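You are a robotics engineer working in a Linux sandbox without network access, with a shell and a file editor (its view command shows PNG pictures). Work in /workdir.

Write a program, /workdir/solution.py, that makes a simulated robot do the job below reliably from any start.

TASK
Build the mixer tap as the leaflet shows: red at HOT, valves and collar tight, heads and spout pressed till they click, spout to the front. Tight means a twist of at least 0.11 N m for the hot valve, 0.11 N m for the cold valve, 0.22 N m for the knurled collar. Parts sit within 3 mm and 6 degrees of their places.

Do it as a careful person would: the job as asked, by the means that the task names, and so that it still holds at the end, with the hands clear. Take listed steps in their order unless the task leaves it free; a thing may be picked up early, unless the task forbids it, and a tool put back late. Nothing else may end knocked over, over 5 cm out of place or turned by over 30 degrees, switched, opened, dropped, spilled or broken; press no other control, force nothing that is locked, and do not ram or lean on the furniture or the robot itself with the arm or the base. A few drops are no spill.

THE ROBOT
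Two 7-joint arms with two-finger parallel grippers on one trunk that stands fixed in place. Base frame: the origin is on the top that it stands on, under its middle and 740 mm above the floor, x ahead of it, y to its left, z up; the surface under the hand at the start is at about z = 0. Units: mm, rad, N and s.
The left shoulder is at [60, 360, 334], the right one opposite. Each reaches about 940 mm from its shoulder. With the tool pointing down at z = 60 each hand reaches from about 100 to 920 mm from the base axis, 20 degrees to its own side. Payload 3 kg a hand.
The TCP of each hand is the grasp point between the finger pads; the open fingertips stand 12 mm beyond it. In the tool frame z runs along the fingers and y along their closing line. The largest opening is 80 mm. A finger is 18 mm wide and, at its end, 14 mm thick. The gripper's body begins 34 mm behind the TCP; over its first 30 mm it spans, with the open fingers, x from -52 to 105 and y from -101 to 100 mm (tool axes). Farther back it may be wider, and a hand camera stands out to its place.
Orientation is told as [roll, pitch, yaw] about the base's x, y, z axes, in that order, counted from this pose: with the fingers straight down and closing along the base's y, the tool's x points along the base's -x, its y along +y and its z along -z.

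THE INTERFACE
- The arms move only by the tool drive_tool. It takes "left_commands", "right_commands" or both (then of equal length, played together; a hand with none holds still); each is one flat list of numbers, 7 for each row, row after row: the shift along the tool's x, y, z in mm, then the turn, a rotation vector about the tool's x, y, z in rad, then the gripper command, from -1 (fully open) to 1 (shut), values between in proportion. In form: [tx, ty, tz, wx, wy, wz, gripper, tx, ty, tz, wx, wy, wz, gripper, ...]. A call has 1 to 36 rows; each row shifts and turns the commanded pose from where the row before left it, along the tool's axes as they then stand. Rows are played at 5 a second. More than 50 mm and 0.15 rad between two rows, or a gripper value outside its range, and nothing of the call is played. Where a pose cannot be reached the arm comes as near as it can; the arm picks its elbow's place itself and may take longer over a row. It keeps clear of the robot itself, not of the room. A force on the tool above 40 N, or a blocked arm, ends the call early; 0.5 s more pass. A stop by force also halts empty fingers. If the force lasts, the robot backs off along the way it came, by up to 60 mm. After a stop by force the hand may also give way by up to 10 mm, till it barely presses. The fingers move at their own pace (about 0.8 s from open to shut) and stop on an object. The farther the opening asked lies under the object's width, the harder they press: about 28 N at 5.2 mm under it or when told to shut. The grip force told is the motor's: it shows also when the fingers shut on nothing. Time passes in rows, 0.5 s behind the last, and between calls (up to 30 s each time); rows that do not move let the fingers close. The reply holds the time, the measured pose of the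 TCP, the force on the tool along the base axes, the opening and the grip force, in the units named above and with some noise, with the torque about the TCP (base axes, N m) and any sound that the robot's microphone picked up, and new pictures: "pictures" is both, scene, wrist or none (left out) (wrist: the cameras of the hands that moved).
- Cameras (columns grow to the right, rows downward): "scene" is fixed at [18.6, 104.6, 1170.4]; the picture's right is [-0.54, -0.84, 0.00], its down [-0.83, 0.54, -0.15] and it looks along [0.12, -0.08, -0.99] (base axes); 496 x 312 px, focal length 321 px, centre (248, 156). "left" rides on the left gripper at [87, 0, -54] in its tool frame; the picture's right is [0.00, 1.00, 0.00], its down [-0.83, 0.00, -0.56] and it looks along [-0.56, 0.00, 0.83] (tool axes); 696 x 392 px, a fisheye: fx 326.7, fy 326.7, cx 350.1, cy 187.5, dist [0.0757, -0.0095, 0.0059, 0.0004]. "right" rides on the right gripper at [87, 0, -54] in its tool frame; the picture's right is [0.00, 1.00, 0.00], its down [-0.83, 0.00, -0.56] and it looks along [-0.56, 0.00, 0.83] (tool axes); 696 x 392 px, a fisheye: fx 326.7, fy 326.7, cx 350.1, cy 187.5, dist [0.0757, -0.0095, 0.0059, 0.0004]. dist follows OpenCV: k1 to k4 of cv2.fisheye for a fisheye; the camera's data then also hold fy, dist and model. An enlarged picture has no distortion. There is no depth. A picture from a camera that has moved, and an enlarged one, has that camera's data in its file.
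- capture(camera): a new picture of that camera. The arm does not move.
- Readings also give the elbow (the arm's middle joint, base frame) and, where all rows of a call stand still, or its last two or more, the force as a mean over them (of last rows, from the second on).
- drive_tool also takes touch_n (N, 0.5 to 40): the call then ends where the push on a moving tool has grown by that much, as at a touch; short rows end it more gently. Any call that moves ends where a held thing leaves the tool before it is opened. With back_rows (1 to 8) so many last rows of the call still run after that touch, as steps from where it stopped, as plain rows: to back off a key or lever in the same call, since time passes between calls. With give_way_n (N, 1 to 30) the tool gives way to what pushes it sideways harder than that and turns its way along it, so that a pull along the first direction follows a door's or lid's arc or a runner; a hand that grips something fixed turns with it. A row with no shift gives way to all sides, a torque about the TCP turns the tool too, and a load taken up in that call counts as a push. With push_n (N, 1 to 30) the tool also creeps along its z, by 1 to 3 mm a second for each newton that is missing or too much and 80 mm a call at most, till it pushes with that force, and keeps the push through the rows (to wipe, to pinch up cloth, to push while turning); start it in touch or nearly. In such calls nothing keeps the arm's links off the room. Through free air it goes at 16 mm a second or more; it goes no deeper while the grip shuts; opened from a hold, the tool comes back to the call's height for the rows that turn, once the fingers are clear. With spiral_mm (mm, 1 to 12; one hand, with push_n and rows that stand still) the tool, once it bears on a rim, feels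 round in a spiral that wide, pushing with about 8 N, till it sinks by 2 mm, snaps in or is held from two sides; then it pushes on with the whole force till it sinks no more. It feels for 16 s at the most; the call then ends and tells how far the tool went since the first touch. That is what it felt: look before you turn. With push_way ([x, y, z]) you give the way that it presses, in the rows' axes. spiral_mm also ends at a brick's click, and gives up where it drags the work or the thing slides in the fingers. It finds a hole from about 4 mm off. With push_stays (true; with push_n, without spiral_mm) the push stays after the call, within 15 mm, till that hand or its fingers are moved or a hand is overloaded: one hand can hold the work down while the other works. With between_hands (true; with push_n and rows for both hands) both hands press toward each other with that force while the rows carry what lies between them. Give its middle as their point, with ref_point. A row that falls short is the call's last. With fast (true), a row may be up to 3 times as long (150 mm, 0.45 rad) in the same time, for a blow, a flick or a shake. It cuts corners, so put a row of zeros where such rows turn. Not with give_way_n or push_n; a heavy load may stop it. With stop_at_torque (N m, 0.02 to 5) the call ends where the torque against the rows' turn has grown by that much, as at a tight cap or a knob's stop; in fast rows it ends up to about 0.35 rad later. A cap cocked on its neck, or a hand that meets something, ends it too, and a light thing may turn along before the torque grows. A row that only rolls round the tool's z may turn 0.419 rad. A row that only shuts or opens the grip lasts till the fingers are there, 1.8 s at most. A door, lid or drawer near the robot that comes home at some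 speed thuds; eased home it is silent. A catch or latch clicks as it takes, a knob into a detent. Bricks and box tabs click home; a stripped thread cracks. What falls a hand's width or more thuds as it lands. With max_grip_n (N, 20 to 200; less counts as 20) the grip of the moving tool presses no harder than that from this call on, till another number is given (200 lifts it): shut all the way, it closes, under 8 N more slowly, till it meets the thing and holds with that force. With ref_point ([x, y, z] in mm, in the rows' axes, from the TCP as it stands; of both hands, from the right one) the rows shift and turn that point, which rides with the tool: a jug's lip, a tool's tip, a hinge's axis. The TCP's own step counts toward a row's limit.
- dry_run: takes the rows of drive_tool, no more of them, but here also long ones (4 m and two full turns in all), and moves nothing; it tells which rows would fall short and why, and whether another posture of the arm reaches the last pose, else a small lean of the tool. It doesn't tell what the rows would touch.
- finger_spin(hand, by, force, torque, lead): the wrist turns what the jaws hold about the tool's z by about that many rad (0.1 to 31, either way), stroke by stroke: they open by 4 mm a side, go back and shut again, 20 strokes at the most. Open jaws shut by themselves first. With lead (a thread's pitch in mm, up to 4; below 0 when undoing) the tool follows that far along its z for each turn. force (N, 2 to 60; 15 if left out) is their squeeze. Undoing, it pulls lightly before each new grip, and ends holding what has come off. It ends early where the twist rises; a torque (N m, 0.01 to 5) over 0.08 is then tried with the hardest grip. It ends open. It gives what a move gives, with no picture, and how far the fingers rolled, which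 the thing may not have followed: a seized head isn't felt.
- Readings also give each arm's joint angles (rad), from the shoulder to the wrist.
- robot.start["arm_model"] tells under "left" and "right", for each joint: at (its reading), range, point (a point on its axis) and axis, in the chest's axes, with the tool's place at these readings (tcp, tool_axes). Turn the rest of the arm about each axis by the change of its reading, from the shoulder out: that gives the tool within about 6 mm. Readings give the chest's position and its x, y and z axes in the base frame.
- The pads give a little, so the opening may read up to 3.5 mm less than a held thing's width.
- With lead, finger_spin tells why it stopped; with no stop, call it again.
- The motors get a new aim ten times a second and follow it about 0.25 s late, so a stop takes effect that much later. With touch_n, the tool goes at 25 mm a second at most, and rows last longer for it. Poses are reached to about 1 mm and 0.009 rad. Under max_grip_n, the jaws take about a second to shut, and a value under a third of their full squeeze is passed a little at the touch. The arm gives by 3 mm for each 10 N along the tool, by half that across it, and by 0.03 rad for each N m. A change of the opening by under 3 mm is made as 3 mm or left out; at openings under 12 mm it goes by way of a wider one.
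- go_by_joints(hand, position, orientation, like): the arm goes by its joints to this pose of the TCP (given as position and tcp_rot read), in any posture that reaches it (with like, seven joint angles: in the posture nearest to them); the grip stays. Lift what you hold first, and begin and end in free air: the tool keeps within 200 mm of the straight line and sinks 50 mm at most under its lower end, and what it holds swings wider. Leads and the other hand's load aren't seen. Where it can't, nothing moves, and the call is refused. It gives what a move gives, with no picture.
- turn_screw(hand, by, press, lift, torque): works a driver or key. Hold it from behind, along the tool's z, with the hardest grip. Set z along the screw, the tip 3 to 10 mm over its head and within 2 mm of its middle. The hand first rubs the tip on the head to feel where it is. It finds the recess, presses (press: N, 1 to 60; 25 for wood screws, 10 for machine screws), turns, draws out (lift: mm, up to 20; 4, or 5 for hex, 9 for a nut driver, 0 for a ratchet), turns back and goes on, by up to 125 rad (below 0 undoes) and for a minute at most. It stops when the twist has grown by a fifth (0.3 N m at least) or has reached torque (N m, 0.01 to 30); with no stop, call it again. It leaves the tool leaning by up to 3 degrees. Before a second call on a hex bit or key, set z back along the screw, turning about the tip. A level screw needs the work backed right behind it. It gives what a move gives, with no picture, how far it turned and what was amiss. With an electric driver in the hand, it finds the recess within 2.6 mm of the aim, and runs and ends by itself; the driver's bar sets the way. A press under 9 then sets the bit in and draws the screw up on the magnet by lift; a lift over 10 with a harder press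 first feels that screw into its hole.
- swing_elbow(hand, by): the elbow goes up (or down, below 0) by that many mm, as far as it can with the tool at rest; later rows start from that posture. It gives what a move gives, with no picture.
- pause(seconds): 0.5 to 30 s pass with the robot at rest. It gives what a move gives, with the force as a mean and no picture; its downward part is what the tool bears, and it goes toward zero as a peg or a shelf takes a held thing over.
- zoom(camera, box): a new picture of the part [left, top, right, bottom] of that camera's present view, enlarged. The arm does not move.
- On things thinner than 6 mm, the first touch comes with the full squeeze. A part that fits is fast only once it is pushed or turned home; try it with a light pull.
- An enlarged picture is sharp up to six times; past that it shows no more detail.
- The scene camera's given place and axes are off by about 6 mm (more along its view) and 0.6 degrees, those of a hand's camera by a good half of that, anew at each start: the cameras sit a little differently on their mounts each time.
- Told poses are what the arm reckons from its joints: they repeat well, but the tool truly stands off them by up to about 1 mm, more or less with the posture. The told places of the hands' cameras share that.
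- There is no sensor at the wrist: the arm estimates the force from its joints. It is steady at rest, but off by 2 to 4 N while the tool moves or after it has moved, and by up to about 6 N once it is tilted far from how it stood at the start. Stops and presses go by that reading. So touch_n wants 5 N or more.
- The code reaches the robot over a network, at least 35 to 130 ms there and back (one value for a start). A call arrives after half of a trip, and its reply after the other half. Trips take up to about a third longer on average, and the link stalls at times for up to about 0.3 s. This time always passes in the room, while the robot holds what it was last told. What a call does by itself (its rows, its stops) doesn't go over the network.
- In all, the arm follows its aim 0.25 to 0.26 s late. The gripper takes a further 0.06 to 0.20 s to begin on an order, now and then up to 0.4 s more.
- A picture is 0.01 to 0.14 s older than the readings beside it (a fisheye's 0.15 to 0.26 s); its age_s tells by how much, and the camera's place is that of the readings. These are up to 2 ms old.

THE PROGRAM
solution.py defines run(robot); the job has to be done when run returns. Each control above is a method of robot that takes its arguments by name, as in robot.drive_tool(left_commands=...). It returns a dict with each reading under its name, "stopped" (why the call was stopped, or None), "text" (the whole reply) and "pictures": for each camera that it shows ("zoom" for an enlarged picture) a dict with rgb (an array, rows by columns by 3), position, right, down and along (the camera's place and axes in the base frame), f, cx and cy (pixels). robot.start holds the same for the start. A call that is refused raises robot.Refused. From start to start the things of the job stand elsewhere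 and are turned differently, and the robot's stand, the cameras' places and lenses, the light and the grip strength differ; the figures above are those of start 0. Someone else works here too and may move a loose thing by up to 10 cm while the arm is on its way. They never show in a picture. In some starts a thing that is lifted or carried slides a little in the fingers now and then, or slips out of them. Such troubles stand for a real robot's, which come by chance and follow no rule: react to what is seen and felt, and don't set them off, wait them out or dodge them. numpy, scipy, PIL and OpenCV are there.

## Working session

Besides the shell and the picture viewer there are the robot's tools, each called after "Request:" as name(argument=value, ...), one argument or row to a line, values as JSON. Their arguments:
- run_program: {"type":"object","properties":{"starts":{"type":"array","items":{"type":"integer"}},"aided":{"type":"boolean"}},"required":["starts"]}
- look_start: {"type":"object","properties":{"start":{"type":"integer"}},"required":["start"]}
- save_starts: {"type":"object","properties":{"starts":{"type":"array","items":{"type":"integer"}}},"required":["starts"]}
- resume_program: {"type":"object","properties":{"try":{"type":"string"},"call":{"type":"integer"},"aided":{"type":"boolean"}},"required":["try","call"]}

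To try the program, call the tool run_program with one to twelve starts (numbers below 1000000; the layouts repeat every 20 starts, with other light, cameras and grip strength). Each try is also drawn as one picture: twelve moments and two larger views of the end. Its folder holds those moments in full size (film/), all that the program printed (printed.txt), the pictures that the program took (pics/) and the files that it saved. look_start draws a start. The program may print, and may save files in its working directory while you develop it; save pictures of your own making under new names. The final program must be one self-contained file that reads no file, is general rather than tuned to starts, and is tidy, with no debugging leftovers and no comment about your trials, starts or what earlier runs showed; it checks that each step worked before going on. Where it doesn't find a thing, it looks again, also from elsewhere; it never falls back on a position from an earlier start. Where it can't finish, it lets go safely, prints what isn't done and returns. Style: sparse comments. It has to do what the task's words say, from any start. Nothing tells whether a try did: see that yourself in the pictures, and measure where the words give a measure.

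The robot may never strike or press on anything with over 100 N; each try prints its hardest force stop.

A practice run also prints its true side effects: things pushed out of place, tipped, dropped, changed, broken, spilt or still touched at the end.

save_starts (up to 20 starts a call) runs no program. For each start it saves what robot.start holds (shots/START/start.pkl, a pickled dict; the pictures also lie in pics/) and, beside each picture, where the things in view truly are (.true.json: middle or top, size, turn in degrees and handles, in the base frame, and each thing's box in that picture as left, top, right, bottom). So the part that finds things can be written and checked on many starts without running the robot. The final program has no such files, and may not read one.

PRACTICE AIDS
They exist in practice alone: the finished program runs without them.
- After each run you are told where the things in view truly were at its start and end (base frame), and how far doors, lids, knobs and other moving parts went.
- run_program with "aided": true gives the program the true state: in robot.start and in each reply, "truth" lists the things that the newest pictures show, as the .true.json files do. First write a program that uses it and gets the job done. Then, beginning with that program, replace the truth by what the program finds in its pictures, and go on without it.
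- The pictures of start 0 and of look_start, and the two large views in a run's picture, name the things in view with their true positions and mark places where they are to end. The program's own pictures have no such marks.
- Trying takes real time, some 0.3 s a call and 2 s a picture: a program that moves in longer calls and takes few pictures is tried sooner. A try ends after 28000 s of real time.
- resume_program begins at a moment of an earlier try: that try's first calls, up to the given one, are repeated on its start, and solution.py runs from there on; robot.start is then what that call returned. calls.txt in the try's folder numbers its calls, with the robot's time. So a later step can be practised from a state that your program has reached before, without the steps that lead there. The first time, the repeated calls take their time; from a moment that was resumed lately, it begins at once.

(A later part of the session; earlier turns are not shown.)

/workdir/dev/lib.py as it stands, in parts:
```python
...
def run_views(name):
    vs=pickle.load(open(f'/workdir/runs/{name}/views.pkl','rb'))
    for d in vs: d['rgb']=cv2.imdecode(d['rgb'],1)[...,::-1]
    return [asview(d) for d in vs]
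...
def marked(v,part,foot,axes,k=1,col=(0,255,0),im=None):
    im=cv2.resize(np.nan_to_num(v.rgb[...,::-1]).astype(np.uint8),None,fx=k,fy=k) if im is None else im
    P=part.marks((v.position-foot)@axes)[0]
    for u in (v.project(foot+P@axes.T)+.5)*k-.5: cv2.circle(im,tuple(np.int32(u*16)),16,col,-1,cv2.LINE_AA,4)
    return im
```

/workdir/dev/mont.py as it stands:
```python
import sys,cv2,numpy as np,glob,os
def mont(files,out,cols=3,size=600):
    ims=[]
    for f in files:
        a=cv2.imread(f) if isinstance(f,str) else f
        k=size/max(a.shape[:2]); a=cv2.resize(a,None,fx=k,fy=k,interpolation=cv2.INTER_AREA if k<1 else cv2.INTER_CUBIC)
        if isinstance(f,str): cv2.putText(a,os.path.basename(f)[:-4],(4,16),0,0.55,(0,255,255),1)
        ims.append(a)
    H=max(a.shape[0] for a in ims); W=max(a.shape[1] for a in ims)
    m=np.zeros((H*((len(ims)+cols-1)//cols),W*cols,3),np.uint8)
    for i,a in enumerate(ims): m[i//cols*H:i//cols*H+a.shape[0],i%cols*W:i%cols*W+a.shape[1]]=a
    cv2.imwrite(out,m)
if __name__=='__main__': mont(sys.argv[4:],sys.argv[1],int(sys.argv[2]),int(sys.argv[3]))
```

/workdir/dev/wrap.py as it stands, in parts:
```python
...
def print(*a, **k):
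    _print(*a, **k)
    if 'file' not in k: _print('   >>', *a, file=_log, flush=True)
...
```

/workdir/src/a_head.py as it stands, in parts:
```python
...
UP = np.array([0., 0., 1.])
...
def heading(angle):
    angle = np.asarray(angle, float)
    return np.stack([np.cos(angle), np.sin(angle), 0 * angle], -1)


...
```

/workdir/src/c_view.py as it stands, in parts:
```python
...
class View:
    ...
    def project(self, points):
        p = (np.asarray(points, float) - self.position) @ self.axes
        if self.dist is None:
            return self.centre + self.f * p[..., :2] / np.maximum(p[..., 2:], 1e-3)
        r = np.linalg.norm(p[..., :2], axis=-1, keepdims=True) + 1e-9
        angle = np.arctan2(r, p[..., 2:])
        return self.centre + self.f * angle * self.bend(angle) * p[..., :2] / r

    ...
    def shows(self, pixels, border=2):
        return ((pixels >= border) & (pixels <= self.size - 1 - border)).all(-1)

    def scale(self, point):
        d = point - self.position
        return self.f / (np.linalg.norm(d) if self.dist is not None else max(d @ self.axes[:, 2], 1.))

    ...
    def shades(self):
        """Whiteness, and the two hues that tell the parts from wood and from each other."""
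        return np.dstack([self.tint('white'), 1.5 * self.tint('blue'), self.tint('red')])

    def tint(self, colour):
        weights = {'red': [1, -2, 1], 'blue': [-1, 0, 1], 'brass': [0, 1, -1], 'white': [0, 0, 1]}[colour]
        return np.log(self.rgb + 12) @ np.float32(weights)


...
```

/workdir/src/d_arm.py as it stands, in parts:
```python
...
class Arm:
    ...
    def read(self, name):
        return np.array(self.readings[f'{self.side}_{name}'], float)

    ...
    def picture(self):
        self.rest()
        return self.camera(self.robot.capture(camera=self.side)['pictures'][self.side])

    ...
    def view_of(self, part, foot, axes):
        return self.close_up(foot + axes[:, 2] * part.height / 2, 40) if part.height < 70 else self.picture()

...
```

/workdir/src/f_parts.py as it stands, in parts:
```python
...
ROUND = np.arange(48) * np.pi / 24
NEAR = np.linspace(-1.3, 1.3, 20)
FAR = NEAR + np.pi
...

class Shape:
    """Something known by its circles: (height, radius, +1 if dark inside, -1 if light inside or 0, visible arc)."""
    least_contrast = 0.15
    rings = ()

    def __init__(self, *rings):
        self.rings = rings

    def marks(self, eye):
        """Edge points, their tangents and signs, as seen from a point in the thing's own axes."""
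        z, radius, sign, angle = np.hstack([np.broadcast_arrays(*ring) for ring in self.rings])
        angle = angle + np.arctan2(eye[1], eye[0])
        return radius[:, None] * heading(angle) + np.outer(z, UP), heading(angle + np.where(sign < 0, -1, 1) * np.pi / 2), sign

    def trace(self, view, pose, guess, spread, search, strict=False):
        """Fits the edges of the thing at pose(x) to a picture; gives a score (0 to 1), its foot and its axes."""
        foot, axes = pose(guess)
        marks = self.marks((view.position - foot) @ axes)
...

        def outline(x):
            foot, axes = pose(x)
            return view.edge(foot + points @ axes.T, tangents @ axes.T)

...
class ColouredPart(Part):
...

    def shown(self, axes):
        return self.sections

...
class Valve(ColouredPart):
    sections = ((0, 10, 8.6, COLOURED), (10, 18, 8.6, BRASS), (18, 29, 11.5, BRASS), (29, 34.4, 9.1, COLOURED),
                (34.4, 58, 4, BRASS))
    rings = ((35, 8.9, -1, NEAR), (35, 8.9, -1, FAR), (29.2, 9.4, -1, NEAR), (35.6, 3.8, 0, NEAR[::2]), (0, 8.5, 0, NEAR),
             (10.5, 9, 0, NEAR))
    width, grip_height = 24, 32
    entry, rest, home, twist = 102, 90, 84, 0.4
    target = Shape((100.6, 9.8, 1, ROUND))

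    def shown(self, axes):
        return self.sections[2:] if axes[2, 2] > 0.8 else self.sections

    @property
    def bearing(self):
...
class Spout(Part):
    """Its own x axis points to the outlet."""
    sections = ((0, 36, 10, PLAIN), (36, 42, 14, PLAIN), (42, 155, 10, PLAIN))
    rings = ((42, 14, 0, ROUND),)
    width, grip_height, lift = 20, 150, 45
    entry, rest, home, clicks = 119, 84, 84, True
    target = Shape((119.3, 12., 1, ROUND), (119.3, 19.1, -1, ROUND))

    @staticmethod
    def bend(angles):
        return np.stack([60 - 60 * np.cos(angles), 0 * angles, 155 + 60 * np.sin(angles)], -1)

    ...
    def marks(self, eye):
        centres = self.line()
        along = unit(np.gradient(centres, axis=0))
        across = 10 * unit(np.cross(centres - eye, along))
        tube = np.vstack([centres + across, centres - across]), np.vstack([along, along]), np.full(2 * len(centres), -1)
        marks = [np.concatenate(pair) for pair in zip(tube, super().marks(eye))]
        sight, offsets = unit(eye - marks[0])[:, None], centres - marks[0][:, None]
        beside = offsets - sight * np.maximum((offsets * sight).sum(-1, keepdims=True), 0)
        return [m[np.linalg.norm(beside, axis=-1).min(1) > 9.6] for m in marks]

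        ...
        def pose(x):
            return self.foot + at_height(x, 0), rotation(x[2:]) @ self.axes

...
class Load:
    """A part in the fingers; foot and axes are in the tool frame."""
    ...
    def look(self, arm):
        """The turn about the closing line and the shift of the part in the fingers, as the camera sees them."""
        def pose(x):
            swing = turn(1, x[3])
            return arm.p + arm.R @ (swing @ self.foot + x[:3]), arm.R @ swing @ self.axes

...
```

View /workdir/tmp/a.png

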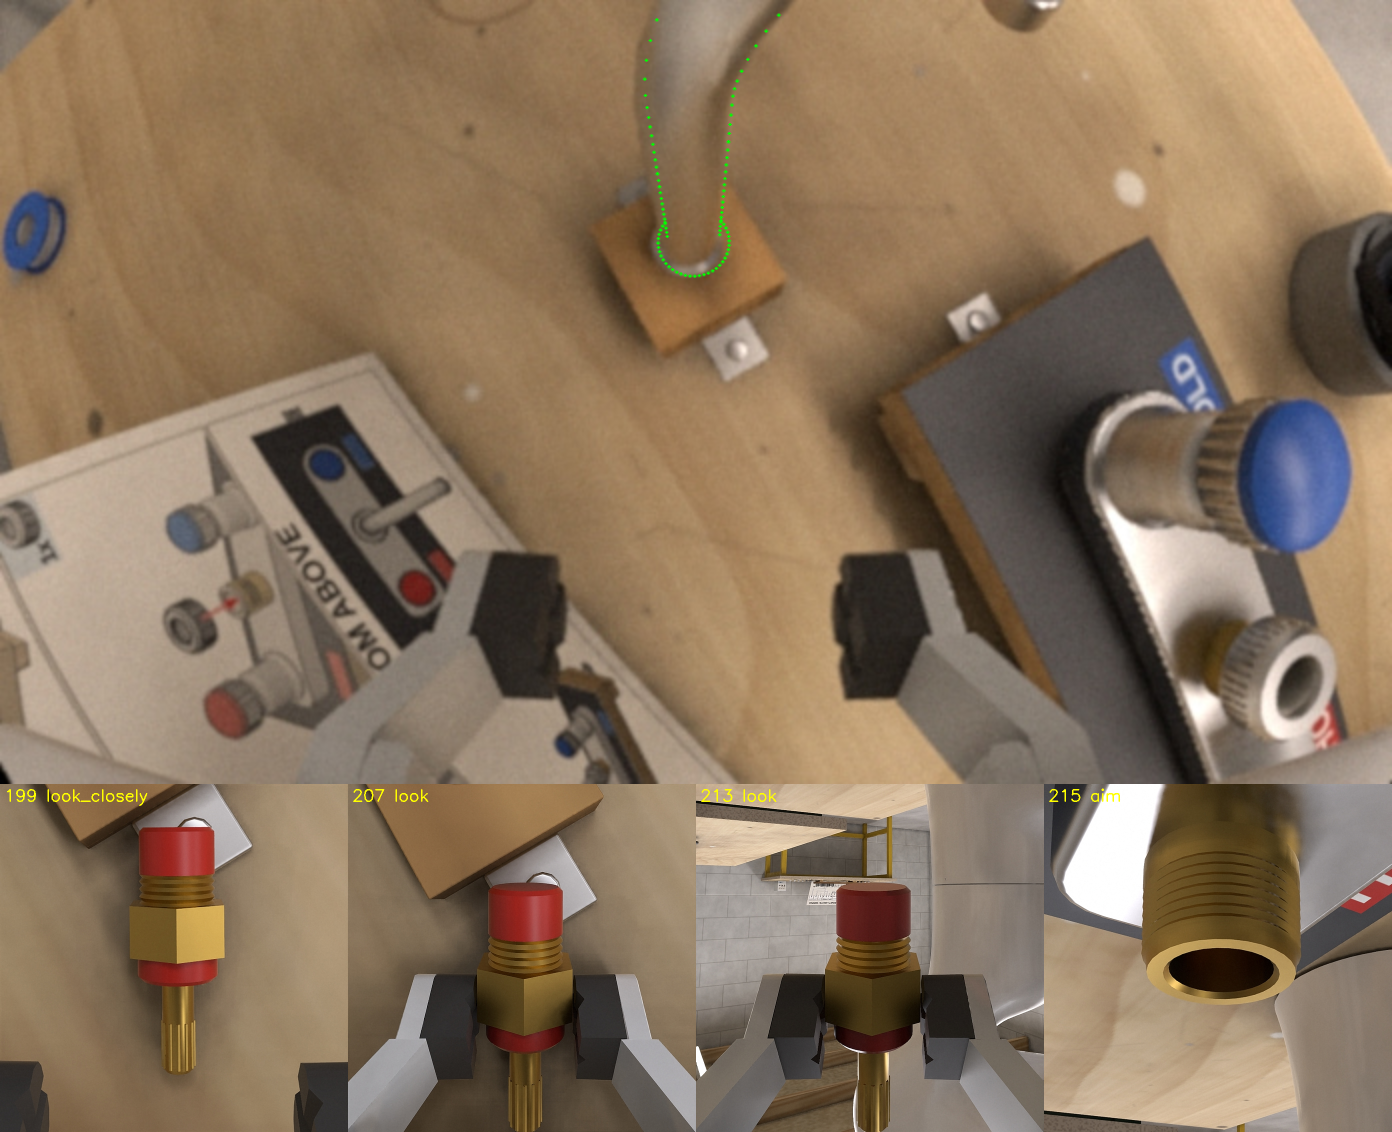

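```bash
cd /workdir; python - <<'E'
s=open('src/f_parts.py').read()
a=s.index("class Shape:"); b=s.index("        def outline(x):\n            foot, axes = pose(x)")
s=s[:a]+'''def round_marks(eye, rings, sides=()):
    """Edge points, tangents and signs of a turned thing, as seen from a point in its own axes.

    A ring is (height, radius, sign, arc); its sign is +1 if dark inside, -1 if light inside and 0 if faint.
    A side is (low, high, radius).
    """
    z, radius, sign, angle = np.hstack([np.broadcast_arrays(*ring) for ring in rings] + [
        np.broadcast_arrays(np.linspace(low, high, 10), r, -1, way * np.arccos(min(r / np.hypot(*eye[:2]), 1)))
        for low, high, r in sides for way in (1, -1)])
    angle = angle + np.arctan2(eye[1], eye[0])
    tangents = heading(angle + np.where(sign < 0, -1, 1) * np.pi / 2)
    tangents[len(z) - 20 * len(sides):] = UP
    return radius[:, None] * heading(angle) + np.outer(z, UP), tangents, sign


class Shape:
    """Something round that is known by its edges."""
    least_contrast = 0.15
    rings = sides = ()

    def __init__(self, *rings):
        self.rings = rings

    def marks(self, eye):
        return round_marks(eye, self.rings, self.sides)

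    def image(self, view):
        return view.shades()

    def trace(self, view, pose, guess, spread, search, strict=False):
        """Fits the edges of the thing at pose(x) to a picture; gives a score (0 to 1), its foot and its axes."""
        foot, axes = pose(guess)
        marks = self.marks((view.position - foot) @ axes)
        used = marks[2] != 0 if strict else view.shows(view.project(foot + marks[0] @ axes.T))
        if used.sum() < 20:
            return 0., foot, axes
        points, tangents, signs = (m[used] for m in marks)
        image, either_way, px = self.image(view), (signs <= 0) & (not strict), view.scale(foot + axes @ points.mean(0))

'''+s[b:]
s=s.replace("""    rings = ((35, 8.9, -1, NEAR), (35, 8.9, -1, FAR), (29.2, 9.4, -1, NEAR), (35.6, 3.8, 0, NEAR[::2]), (0, 8.5, 0, NEAR),
             (10.5, 9, 0, NEAR))
""","")
s=s.replace("""    def shown(self, axes):
        return self.sections[2:] if""","""    def marks(self, eye):
        rings = [(0, 8.4, -1, NEAR if eye[2] > 0 else FAR), (10.2, 8.8, -1, NEAR), (34.7, 9, -1, FAR if eye[2] > 35 else NEAR)]
        return round_marks(eye, rings + [(29, 9.1, -1, NEAR)] * bool(eye[2] > 29), [(1, 8, 8.6), (30, 34, 9.1)])

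    def image(self, view):
        return view.tint(self.colour)

    def shown(self, axes):
        return self.sections[2:] if""")
s=s.replace("rings = ((42, 14, 0, ROUND),)","rings = ((40, 14, -1, ROUND),)").replace("np.full(2 * len(centres), -1)","np.zeros(2 * len(centres))")
open('src/f_parts.py','w').write(s)
s=open('src/d_arm.py').read()
s=s.replace("part.height / 2, 40) if part.height < 70 else self.picture()","part.height / 2, max(40, 0.6 * part.height))")
open('src/d_arm.py','w').write(s)
E
cd dev; cat >> lib.py <<'E'
def part_named(n):
    K={'valve':Valve,'shroud':Shroud,'head':Head,'bush':Bush,'collar':Collar,'spout':Spout}[n.split()[-1]]
    return K(n,0,{'hot':'red','cold':'blue'}[n.split()[0]] if K in (Valve,Head) else None)
E
cat > t_hold.py <<'E'
from lib import *
word=sys.argv[1]; ims=[]
for run in sys.argv[2:]:
    for v in run_views(run):
        if 'look' in v.who and v.load and word in v.load[0]:
            part=part_named(v.load[0]); L=Load.__new__(Load); L.part=part; _,L.foot,L.axes=v.load
            class A: p=v.tool_p; R=v.tool_R; view_of=lambda *a: v
            s,f,a=L.look(A)
            print(run,v.call,part.name,round(float(s),2),f-L.foot,Rotation.from_matrix(a@L.axes.T).as_rotvec()*57.3)
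            ims.append(marked(v,part,A.p+A.R@f,A.R@a))
mont(ims[:12],'/workdir/tmp/a.png',6,280)
E
python t_hold.py valve 021_start17 021_start4 021_start2 020_start17
```

```text
021_start17 107 hot valve 0.53 [ 0.68 -0.02 -1.49] [-0.   -1.98  0.  ]
021_start17 114 hot valve 0.79 [ 1.64 -0.01 -2.01] [-0.   -1.37 -0.  ]
021_start17 236 cold valve 0.67 [ 1.51 -0.   -1.49] [ 0.   -2.25 -0.  ]
021_start17 243 cold valve 0.77 [ 2.68 -0.08 -1.61] [-0.   -0.32 -0.  ]
021_start4 71 cold valve 0.54 [ 1.55  0.01 -1.67] [-0.   -0.63  0.  ]
021_start4 78 cold valve 0.68 [ 1.71  0.02 -1.76] [-0.   -0.51 -0.  ]
021_start4 207 hot valve 0.62 [ 6.82  0.18 -4.54] [-0.  10.4  0. ]
021_start4 213 hot valve 0.57 [ 6.77  0.1  -5.13] [ 0.   12.61  0.  ]
021_start2 133 cold valve 0.52 [ 1.31 -0.01 -1.52] [-0.  -2.7  0. ]
021_start2 139 cold valve 0.62 [ 1.68  0.05 -1.45] [ 0.   -1.75 -0.  ]
021_start2 269 hot valve 0.55 [ 0.86  0.13 -0.91] [ 0.    2.25 -0.  ]
021_start2 290 hot valve 0.55 [ 3.4  -0.16 -2.55] [-0.    4.26  0.  ]
021_start2 297 hot valve 0.43 [ 3.29 -0.2  -2.27] [-0.    5.37 -0.  ]
020_start17 103 hot valve 0.52 [-0.08 -0.08 -1.12] [-0.   -2.55 -0.  ]
020_start17 110 hot valve 0.77 [ 1.56 -0.01 -1.94] [ 0.   -1.35 -0.  ]
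020_start17 233 cold valve 0.62 [ 1.92 -0.03 -1.31] [-0.   -1.13 -0.  ]
020_start17 240 cold valve 0.75 [ 2.34 -0.05 -1.38] [ 0.   -0.23 -0.  ]
```

```bash
cd /workdir && wc -l src/*.py && cat src/a_head.py src/b_kin.py src/c_view.py
```

```text
   48 src/a_head.py
  119 src/b_kin.py
  153 src/c_view.py
  136 src/d_arm.py
  178 src/e_plan.py
  336 src/f_parts.py
  111 src/g_survey.py
  118 src/h_bench.py
  142 src/i_handling.py
  149 src/j_job.py
 1490 total
"""Builds the mixer tap: valves, shrouds, heads, bush, collar, spout."""
from collections import namedtuple
from copy import copy

import cv2
import numpy as np
from scipy.ndimage import map_coordinates
from scipy.optimize import least_squares
from scipy.spatial.transform import Rotation

UP = np.array([0., 0., 1.])
TOOL_DOWN = np.diag([-1., 1., -1.])


def unit(v):
    return v / (np.linalg.norm(v, axis=-1, keepdims=True) + 1e-12)


def wrap(angle, middle=0., period=2 * np.pi):
    return (angle - middle + period / 2) % period - period / 2 + middle


def heading(angle):
    angle = np.asarray(angle, float)
    return np.stack([np.cos(angle), np.sin(angle), 0 * angle], -1)


def turn(axis, angle):
    angle = np.asarray(angle, float)
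    i, j = (axis + 1) % 3, (axis + 2) % 3
    R = np.zeros(angle.shape + (3, 3))
    R[..., axis, axis] = 1
    R[..., i, i] = R[..., j, j] = np.cos(angle)
    R[..., j, i] = np.sin(angle)
    R[..., i, j] = -np.sin(angle)
    return R


def rotation(vector):
    return Rotation.from_rotvec(vector).as_matrix()


def at_height(p, z):
    return np.array([p[0], p[1], z], float)


def flat_distance(a, b):
    return float(np.hypot(a[0] - b[0], a[1] - b[1]))


# ---------------------------------------------------------------- the arms' geometry

SHOULDER = {'left': np.array([60., 360., 334.]), 'right': np.array([60., -360., 334.])}
JOINT_SIGN = {'left': np.array([-1., 1, -1, 1, -1, 1, -1]), 'right': np.ones(7)}
JOINT_RANGE = np.array([[-2.862, 2.862], [-1.728, 1.728], [-2.862, 2.862], [0.6, 3.037],
                        [-2.862, 2.862], [-0.576, 3.124], [-3.648, 2.077]])
UPPER_ARM, FOREARM, WRIST_TO_TCP = np.array([82.5, 0, 316]), np.array([-82.5, 0, 384]), np.array([-88., 0, 207])
# Balls (x, y, z, radius) that cover each link, in its own axes.
FOOT_BALLS = np.array([[0, 0, -290, 75], [-80, 0, -290, 85], [0, 0, -220, 62], [0, 0, -165, 58]], float)
LINK_BALLS = [np.array(balls, float) for balls in (
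    [[0, -78, 0, 57], [0, -30, 0, 60], [0, -40, -60, 58], [0, 0, -115, 60]],
    [[0, 78, 0, 57], [0, 30, 0, 60], [0, 40, 60, 58], [0, 0, 115, 60], [0, 0, 170, 58]],
    [[0, 0, 220, 58], [35, 20, 270, 58], [82, 60, 316, 54], [82, 20, 316, 56]],
    [[0, -20, 0, 56], [0, -60, 0, 54], [-45, -20, 45, 58], [-82, 0, 95, 58]],
    [[0, 0, -225, 57], [0, 35, -175, 48], [0, 70, -125, 36], [0, 85, -70, 38], [0, 82, 0, 52], [0, 35, 0, 50]],
    [[0, -5, 0, 52], [-88, 0, -38, 48], [-88, 0, 15, 47]])]
HAND_BALLS = np.array(
    [[0, y, -54, 21] for y in range(-82, 83, 20)] + [[0, y, -86, 26] for y in (-78, -52, 52, 78)]
    + [[0, y, -86, 33] for y in (-20, 20)] + [[x, y, -42, 9] for x in (-11, 11) for y in (-93, 93)]
    + [[0, 0, -137, 47], [0, 68, -125, 27], [0, -68, -125, 27], [0, 92, -112, 16], [0, -92, -112, 16],
       [-36, 0, -68, 22], [-43, -8, -51, 13], [-43, 8, -51, 13], [58, 0, -82, 14], [93, 0, -64, 21]], float)
FINGER_BALLS = np.array([[x, 7, z, 7] for x in (-3.5, 3.5) for z in (5.5, -2)] + [[0, 15, -13, 11], [0, 20, -27, 12]])


def forward(side, q):
    """Origins and axes of the links, the TCP and the tool's axes, for any stack of postures."""
    q = np.asarray(q, float) * JOINT_SIGN[side]
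    axes = [turn(2, q[..., 0])]
    for joint in range(1, 7):
        axes.append(axes[-1] @ turn(2 - joint % 2, q[..., joint]))
    elbow = SHOULDER[side] + axes[2] @ UPPER_ARM
    wrist = elbow + axes[3] @ FOREARM
    origins = [SHOULDER[side] + 0 * elbow] * 3 + [elbow, wrist, wrist]
    return origins, axes[:6], wrist + axes[5] @ WRIST_TO_TCP, axes[6]


def postures(side, p, R):
    """The postures within the joints' ranges that reach a pose, up to four for each angle of the last joint."""
    q7 = np.linspace(*JOINT_RANGE[6], 80) * JOINT_SIGN[side][6]
    R6 = R @ turn(2, -q7)
    back = SHOULDER[side] - (p - R6 @ WRIST_TO_TCP)
    a, b = np.linalg.norm(UPPER_ARM), np.linalg.norm(FOREARM)
    found = []
    with np.errstate(invalid='ignore'):
        q4 = np.arccos(UPPER_ARM @ FOREARM / (a * b)) + np.arccos(((back ** 2).sum(1) - a * a - b * b) / (2 * a * b))
        u = -(turn(1, -q4) @ UPPER_ARM + FOREARM)
        v = np.einsum('nji,nj->ni', R6, back)
        lean = np.arcsin(-v[:, 1] / u[:, 0])
        for q5 in (lean, wrap(np.pi - lean)):
            q6 = wrap(np.arctan2(u[:, 0] * np.cos(q5), u[:, 2]) - np.arctan2(v[:, 0], v[:, 2]), 1.3)
            R3 = R6 @ turn(1, -q6) @ turn(2, -q5) @ turn(1, -q4)
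            for s in (1, -1):
                found.append(np.stack([np.arctan2(s * R3[:, 1, 2], s * R3[:, 0, 2]), s * np.arccos(R3[:, 2, 2]),
                                       np.arctan2(s * R3[:, 2, 1], -s * R3[:, 2, 0]), q4, q5, q6, q7], 1))
        q = np.vstack(found) * JOINT_SIGN[side]
        return q[joint_margin(q) > 0]


def joint_margin(q):
    return np.minimum(q - JOINT_RANGE[:, 0], JOINT_RANGE[:, 1] - q).min(-1)


def placed(balls, origin, axes):
    centres = origin[..., None, :] + balls[..., :3] @ np.swapaxes(axes, -1, -2)
    return np.concatenate([centres, np.broadcast_to(balls[..., 3:], centres.shape[:-1] + (1,))], -1)


def hand_balls(opening):
    finger = FINGER_BALLS + np.multiply.outer(opening, [[0, 0.5, 0, 0]])
    return np.concatenate([np.broadcast_to(HAND_BALLS, finger.shape[:-2] + HAND_BALLS.shape), finger, finger * [1, -1, 1, 1]], -2)


def arm_balls(side, q, tool):
    """Balls of the foot, of each link and of the tool."""
    origins, axes, p, R = forward(side, q)
    mirror = [1, JOINT_SIGN[side][0], 1, 1]
    links = [placed(balls * mirror, *frame) for balls, *frame in zip(LINK_BALLS, origins, axes)]
    return [placed(FOOT_BALLS, origins[0], np.eye(3)), *links, placed(tool, p, R)]


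def ball_gap(a, b):
    square = ((a[..., :3] ** 2).sum(-1)[..., :, None] + (b[..., :3] ** 2).sum(-1)[..., None, :]
              - 2 * a[..., :3] @ np.swapaxes(b[..., :3], -1, -2))
    return (np.sqrt(abs(square)) - a[..., :, None, 3] - b[..., None, :, 3]).min((-1, -2))


class Solid:
    """A box with rounded edges, or with barrel=True an upright cylinder."""

    def __init__(self, centre, half, axes=np.eye(3), radius=0., barrel=False):
        self.centre, self.half = np.asarray(centre, float), np.asarray(half, float)
        self.axes, self.radius, self.barrel = axes, radius, barrel
        self.extent = abs(axes) @ (self.half[[0, 0, 1]] if barrel else self.half) + radius

    def distance(self, points):
        p = abs((points - self.centre) @ self.axes)
        if self.barrel:
            p = np.stack([np.hypot(p[..., 0], p[..., 1]), p[..., 2]], -1)
        d = p - self.half
        return np.sqrt((np.maximum(d, 0) ** 2).sum(-1)) + np.minimum(d.max(-1), 0) - self.radius


def rod(a, b, radius):
    z = unit(np.subtract(b, a))
    x = unit(np.cross(z, [0.3, 0.5, 0.1]))
    return Solid(np.add(a, b) / 2, [0, 0, np.linalg.norm(np.subtract(b, a)) / 2], np.stack([x, np.cross(z, x), z], 1), radius)


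def solid_gap(balls, solids):
    gap = np.full(balls.shape[:-2], 1e3)
    for solid in solids:
        gap = np.minimum(gap, (solid.distance(balls[..., :3]) - balls[..., 3]).min(-1))
    return gap


MAST = [rod([-4, 0, 108], [-175, 0, 840], 22), Solid([-20, 0, 101], [92, 24, 11]), Solid([0, 0, 45], [42, 45], barrel=True)]
COLUMNS = [rod(at_height(shoulder, 0), shoulder, 68) for shoulder in SHOULDER.values()]


# ---------------------------------------------------------------- pictures

MOUNT = np.array([86.6, 0., -53.4])
MOUNT_AXES = turn(1, -0.5972) @ turn(2, np.pi / 2)
# Edges of the finger on the tool's +y side, y counted from its pad; the first six outline the dark pad.
FINGER_EDGES = np.array([
    [8.86, 9.45, 7.50, 9.04, 9.40, -5.60], [8.67, 8.00, -6.06, -8.69, 7.98, -6.07],
    [-8.23, 7.97, -5.93, -8.09, 0.09, -5.79], [-8.63, 0.01, -5.80, -8.52, -0.10, 0.64],
    [-9.09, -0.10, 5.49, -7.39, 0.01, 11.01], [7.76, -0.43, 10.35, 8.50, 9.00, 9.96],
    [9.17, 15.63, -6.27, 10.55, 25.21, -22.74], [-9.82, 15.13, -18.56, -8.78, 8.06, -6.28],
    [8.79, 12.27, -23.22, 0.77, 12.08, -23.34], [9.09, 14.13, 8.97, 9.01, 14.29, -5.95]]).reshape(-1, 2, 3)


class View:
    """A picture and the camera that took it."""

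    def __init__(self, picture, position, axes):
        self.rgb = np.asarray(picture['rgb'], np.float32)
        self.position, self.axes = position, axes
        self.f, self.dist = picture['f'], picture.get('dist')
        self.centre = np.array([picture['cx'], picture['cy']]) - 0.5
        self.size = np.array(self.rgb.shape[1::-1])

    def bend(self, angle):
        return 1 + sum(k * angle ** (2 * i + 2) for i, k in enumerate(self.dist))

    def project(self, points):
        p = (np.asarray(points, float) - self.position) @ self.axes
        if self.dist is None:
            return self.centre + self.f * p[..., :2] / np.maximum(p[..., 2:], 1e-3)
        r = np.linalg.norm(p[..., :2], axis=-1, keepdims=True) + 1e-9
        angle = np.arctan2(r, p[..., 2:])
        return self.centre + self.f * angle * self.bend(angle) * p[..., :2] / r

    def ray(self, pixels):
        xy = (np.asarray(pixels, float) - self.centre) / self.f
        r = np.linalg.norm(xy, axis=-1, keepdims=True) + 1e-9
        angle = np.arctan(r)
        if self.dist is not None:
            for _ in range(12):
                angle = r / self.bend(angle)
        return np.concatenate([np.sin(angle) * xy / r, np.cos(angle)], -1) @ self.axes.T

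    def on_level(self, pixels, z):
        d = self.ray(pixels)
        return self.position + d * (z - self.position[2]) / np.minimum(d[..., 2:], -1e-3)

    def shows(self, pixels, border=2):
        return ((pixels >= border) & (pixels <= self.size - 1 - border)).all(-1)

    def scale(self, point):
        d = point - self.position
        return self.f / (np.linalg.norm(d) if self.dist is not None else max(d @ self.axes[:, 2], 1.))

    def edge(self, points, tangents):
        """Pixels of edge points, and unit normals toward the right of the tangents."""
        uv = self.project(points)
        d = unit(self.project(points + 0.01 * tangents) - uv)
        return uv, np.stack([-d[:, 1], d[:, 0]], 1)

    def brightness(self):
        return np.log(self.rgb.mean(2) + 12)

    def shades(self):
        """Whiteness, and the two hues that tell the parts from wood and from each other."""
        return np.dstack([self.tint('white'), 1.5 * self.tint('blue'), self.tint('red')])

    def tint(self, colour):
        weights = {'red': [1, -2, 1], 'blue': [-1, 0, 1], 'brass': [0, 1, -1], 'white': [0, 0, 1]}[colour]
        return np.log(self.rgb + 12) @ np.float32(weights)


def sample(image, uv):
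    rows = np.float32(uv).reshape(-1, uv.shape[-2], 2)
    return cv2.remap(image, rows, None, cv2.INTER_LINEAR, borderMode=cv2.BORDER_REPLICATE).reshape(uv.shape[:-1] + (-1,))


def blur(image, sigma):
    return cv2.GaussianBlur(image, (0, 0), sigma)


def rise(image, uv, step, either_way):
    """How much an image brightens across points or, where either way counts, how much it changes."""
    change = sample(image, uv + step) - sample(image, uv - step)
    return np.where(either_way, np.linalg.norm(change, axis=-1), change[..., 0])


def best_shift(image, uv, normals, reach, step, cap, either_way=False):
    """The shift in the picture at which an outline lies on the strongest edges."""
    k = np.arange(-reach, reach + step, step)
    shifts = np.stack(np.meshgrid(k, k), -1).reshape(-1, 1, 2)
    strength = rise(blur(image, step), uv + shifts, 1.8 * step * normals, either_way)
    return shifts[np.clip(strength, -cap, cap).sum(1).argmax(), 0]


def snap(image, uv, normals, reach, either_way=False, least=0.012):
    """For each point, the strongest edge along its normal."""
    k = np.arange(-reach - 1, reach + 1.1, 0.5)
    slope = rise(image, uv + normals * k[:, None, None], normals / 2, either_way)
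    i = slope.argmax(0)
    found = uv + normals * k[i, None]
    inside = ((found > 2) & (found < np.array(image.shape[1::-1]) - 3)).all(1)
    return found, inside & (slope.max(0) > least) & (i > 1) & (i < len(k) - 2)


def fit_outline(images, outline, guess, spread, reaches, either_way=False, tolerance=2.):
    """Fits outline(x) -> [(pixels, normals) per image] to the images' edges; gives x and the share that fits."""
    images = [blur(image, 1.3) for image in images]
    x = guess = np.array(guess, float)
    for reach in reaches:
        marks = [(n, *snap(image, uv, n, reach, either_way)) for image, (uv, n) in zip(images, outline(x))]
        seen = np.concatenate([m[2] for m in marks])

        def misses(x):
            return np.concatenate([((uv - m[1]) * m[0]).sum(1) for (uv, _), m in zip(outline(x), marks)])[seen]

        x = least_squares(lambda x: np.r_[misses(x), (x - guess) / spread], x, x_scale=spread,
                          loss='cauchy', f_scale=max(1.2, reach / 4), max_nfev=20).x
    return x, float((abs(misses(x)) < tolerance).sum() / len(seen))


def find_outline(image, outline, guess, spread, px, search, either_way=False):
    """Like fit_outline for one image with px pixels to the mm, from up to `search` mm off."""
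    uv, normals = outline(np.array(guess, float))
    uv = uv + best_shift(image, uv, normals, search * px, max(1., 0.45 * px), 0.5, either_way)
    rough = least_squares(lambda x: np.r_[(outline(x)[0] - uv).ravel() / px, (x - guess) / spread], guess, x_scale=spread).x
    return fit_outline([image], lambda x: [outline(x)], rough, spread,
                       (max(4., 1.1 * px), max(3., 0.6 * px), max(2.5, 0.35 * px)), either_way, max(1.2, 0.2 * px))


def fit_mount(pictures, opening):
    """The hand camera's true place and axes in the tool frame, from enlarged pictures of both fingers."""
    along = FINGER_EDGES[:, 1] - FINGER_EDGES[:, 0]
    points = (FINGER_EDGES[:, :1] + along[:, None] * np.linspace(0.1, 0.9, 10)[:, None]).reshape(-1, 3)
    points[:, 1] += opening / 2
    tangents = np.repeat(along, 10, 0)
    pad = np.arange(len(points)) < 60
    views = [View(picture, MOUNT, MOUNT_AXES) for picture in pictures]
    images = [view.brightness() for view in views]

    def outline(x):
        for view in views:
            view.position, view.axes = MOUNT + x[:3], rotation(x[3:]) @ MOUNT_AXES
        return [view.edge(points * [1, s, 1], -s * tangents * [1, s, 1]) for view, s in zip(views, (-1, 1))]

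    rough = np.vstack([uv[pad] + best_shift(image, uv[pad], n[pad], 160, 4., 0.7)
                       for image, (uv, n) in zip(images, outline(np.zeros(6)))])
    shift = least_squares(lambda x: (np.vstack([uv[pad] for uv, _ in outline(np.r_[x, 0, 0, 0])]) - rough).ravel(),
                          np.zeros(3)).x
    x, share = fit_outline(images, outline, np.r_[shift, 0, 0, 0], [2, 2, 2, .005, .005, .005], (16, 10, 6, 4), ~pad)
    return MOUNT + x[:3], rotation(x[3:]) @ MOUNT_AXES, share
```

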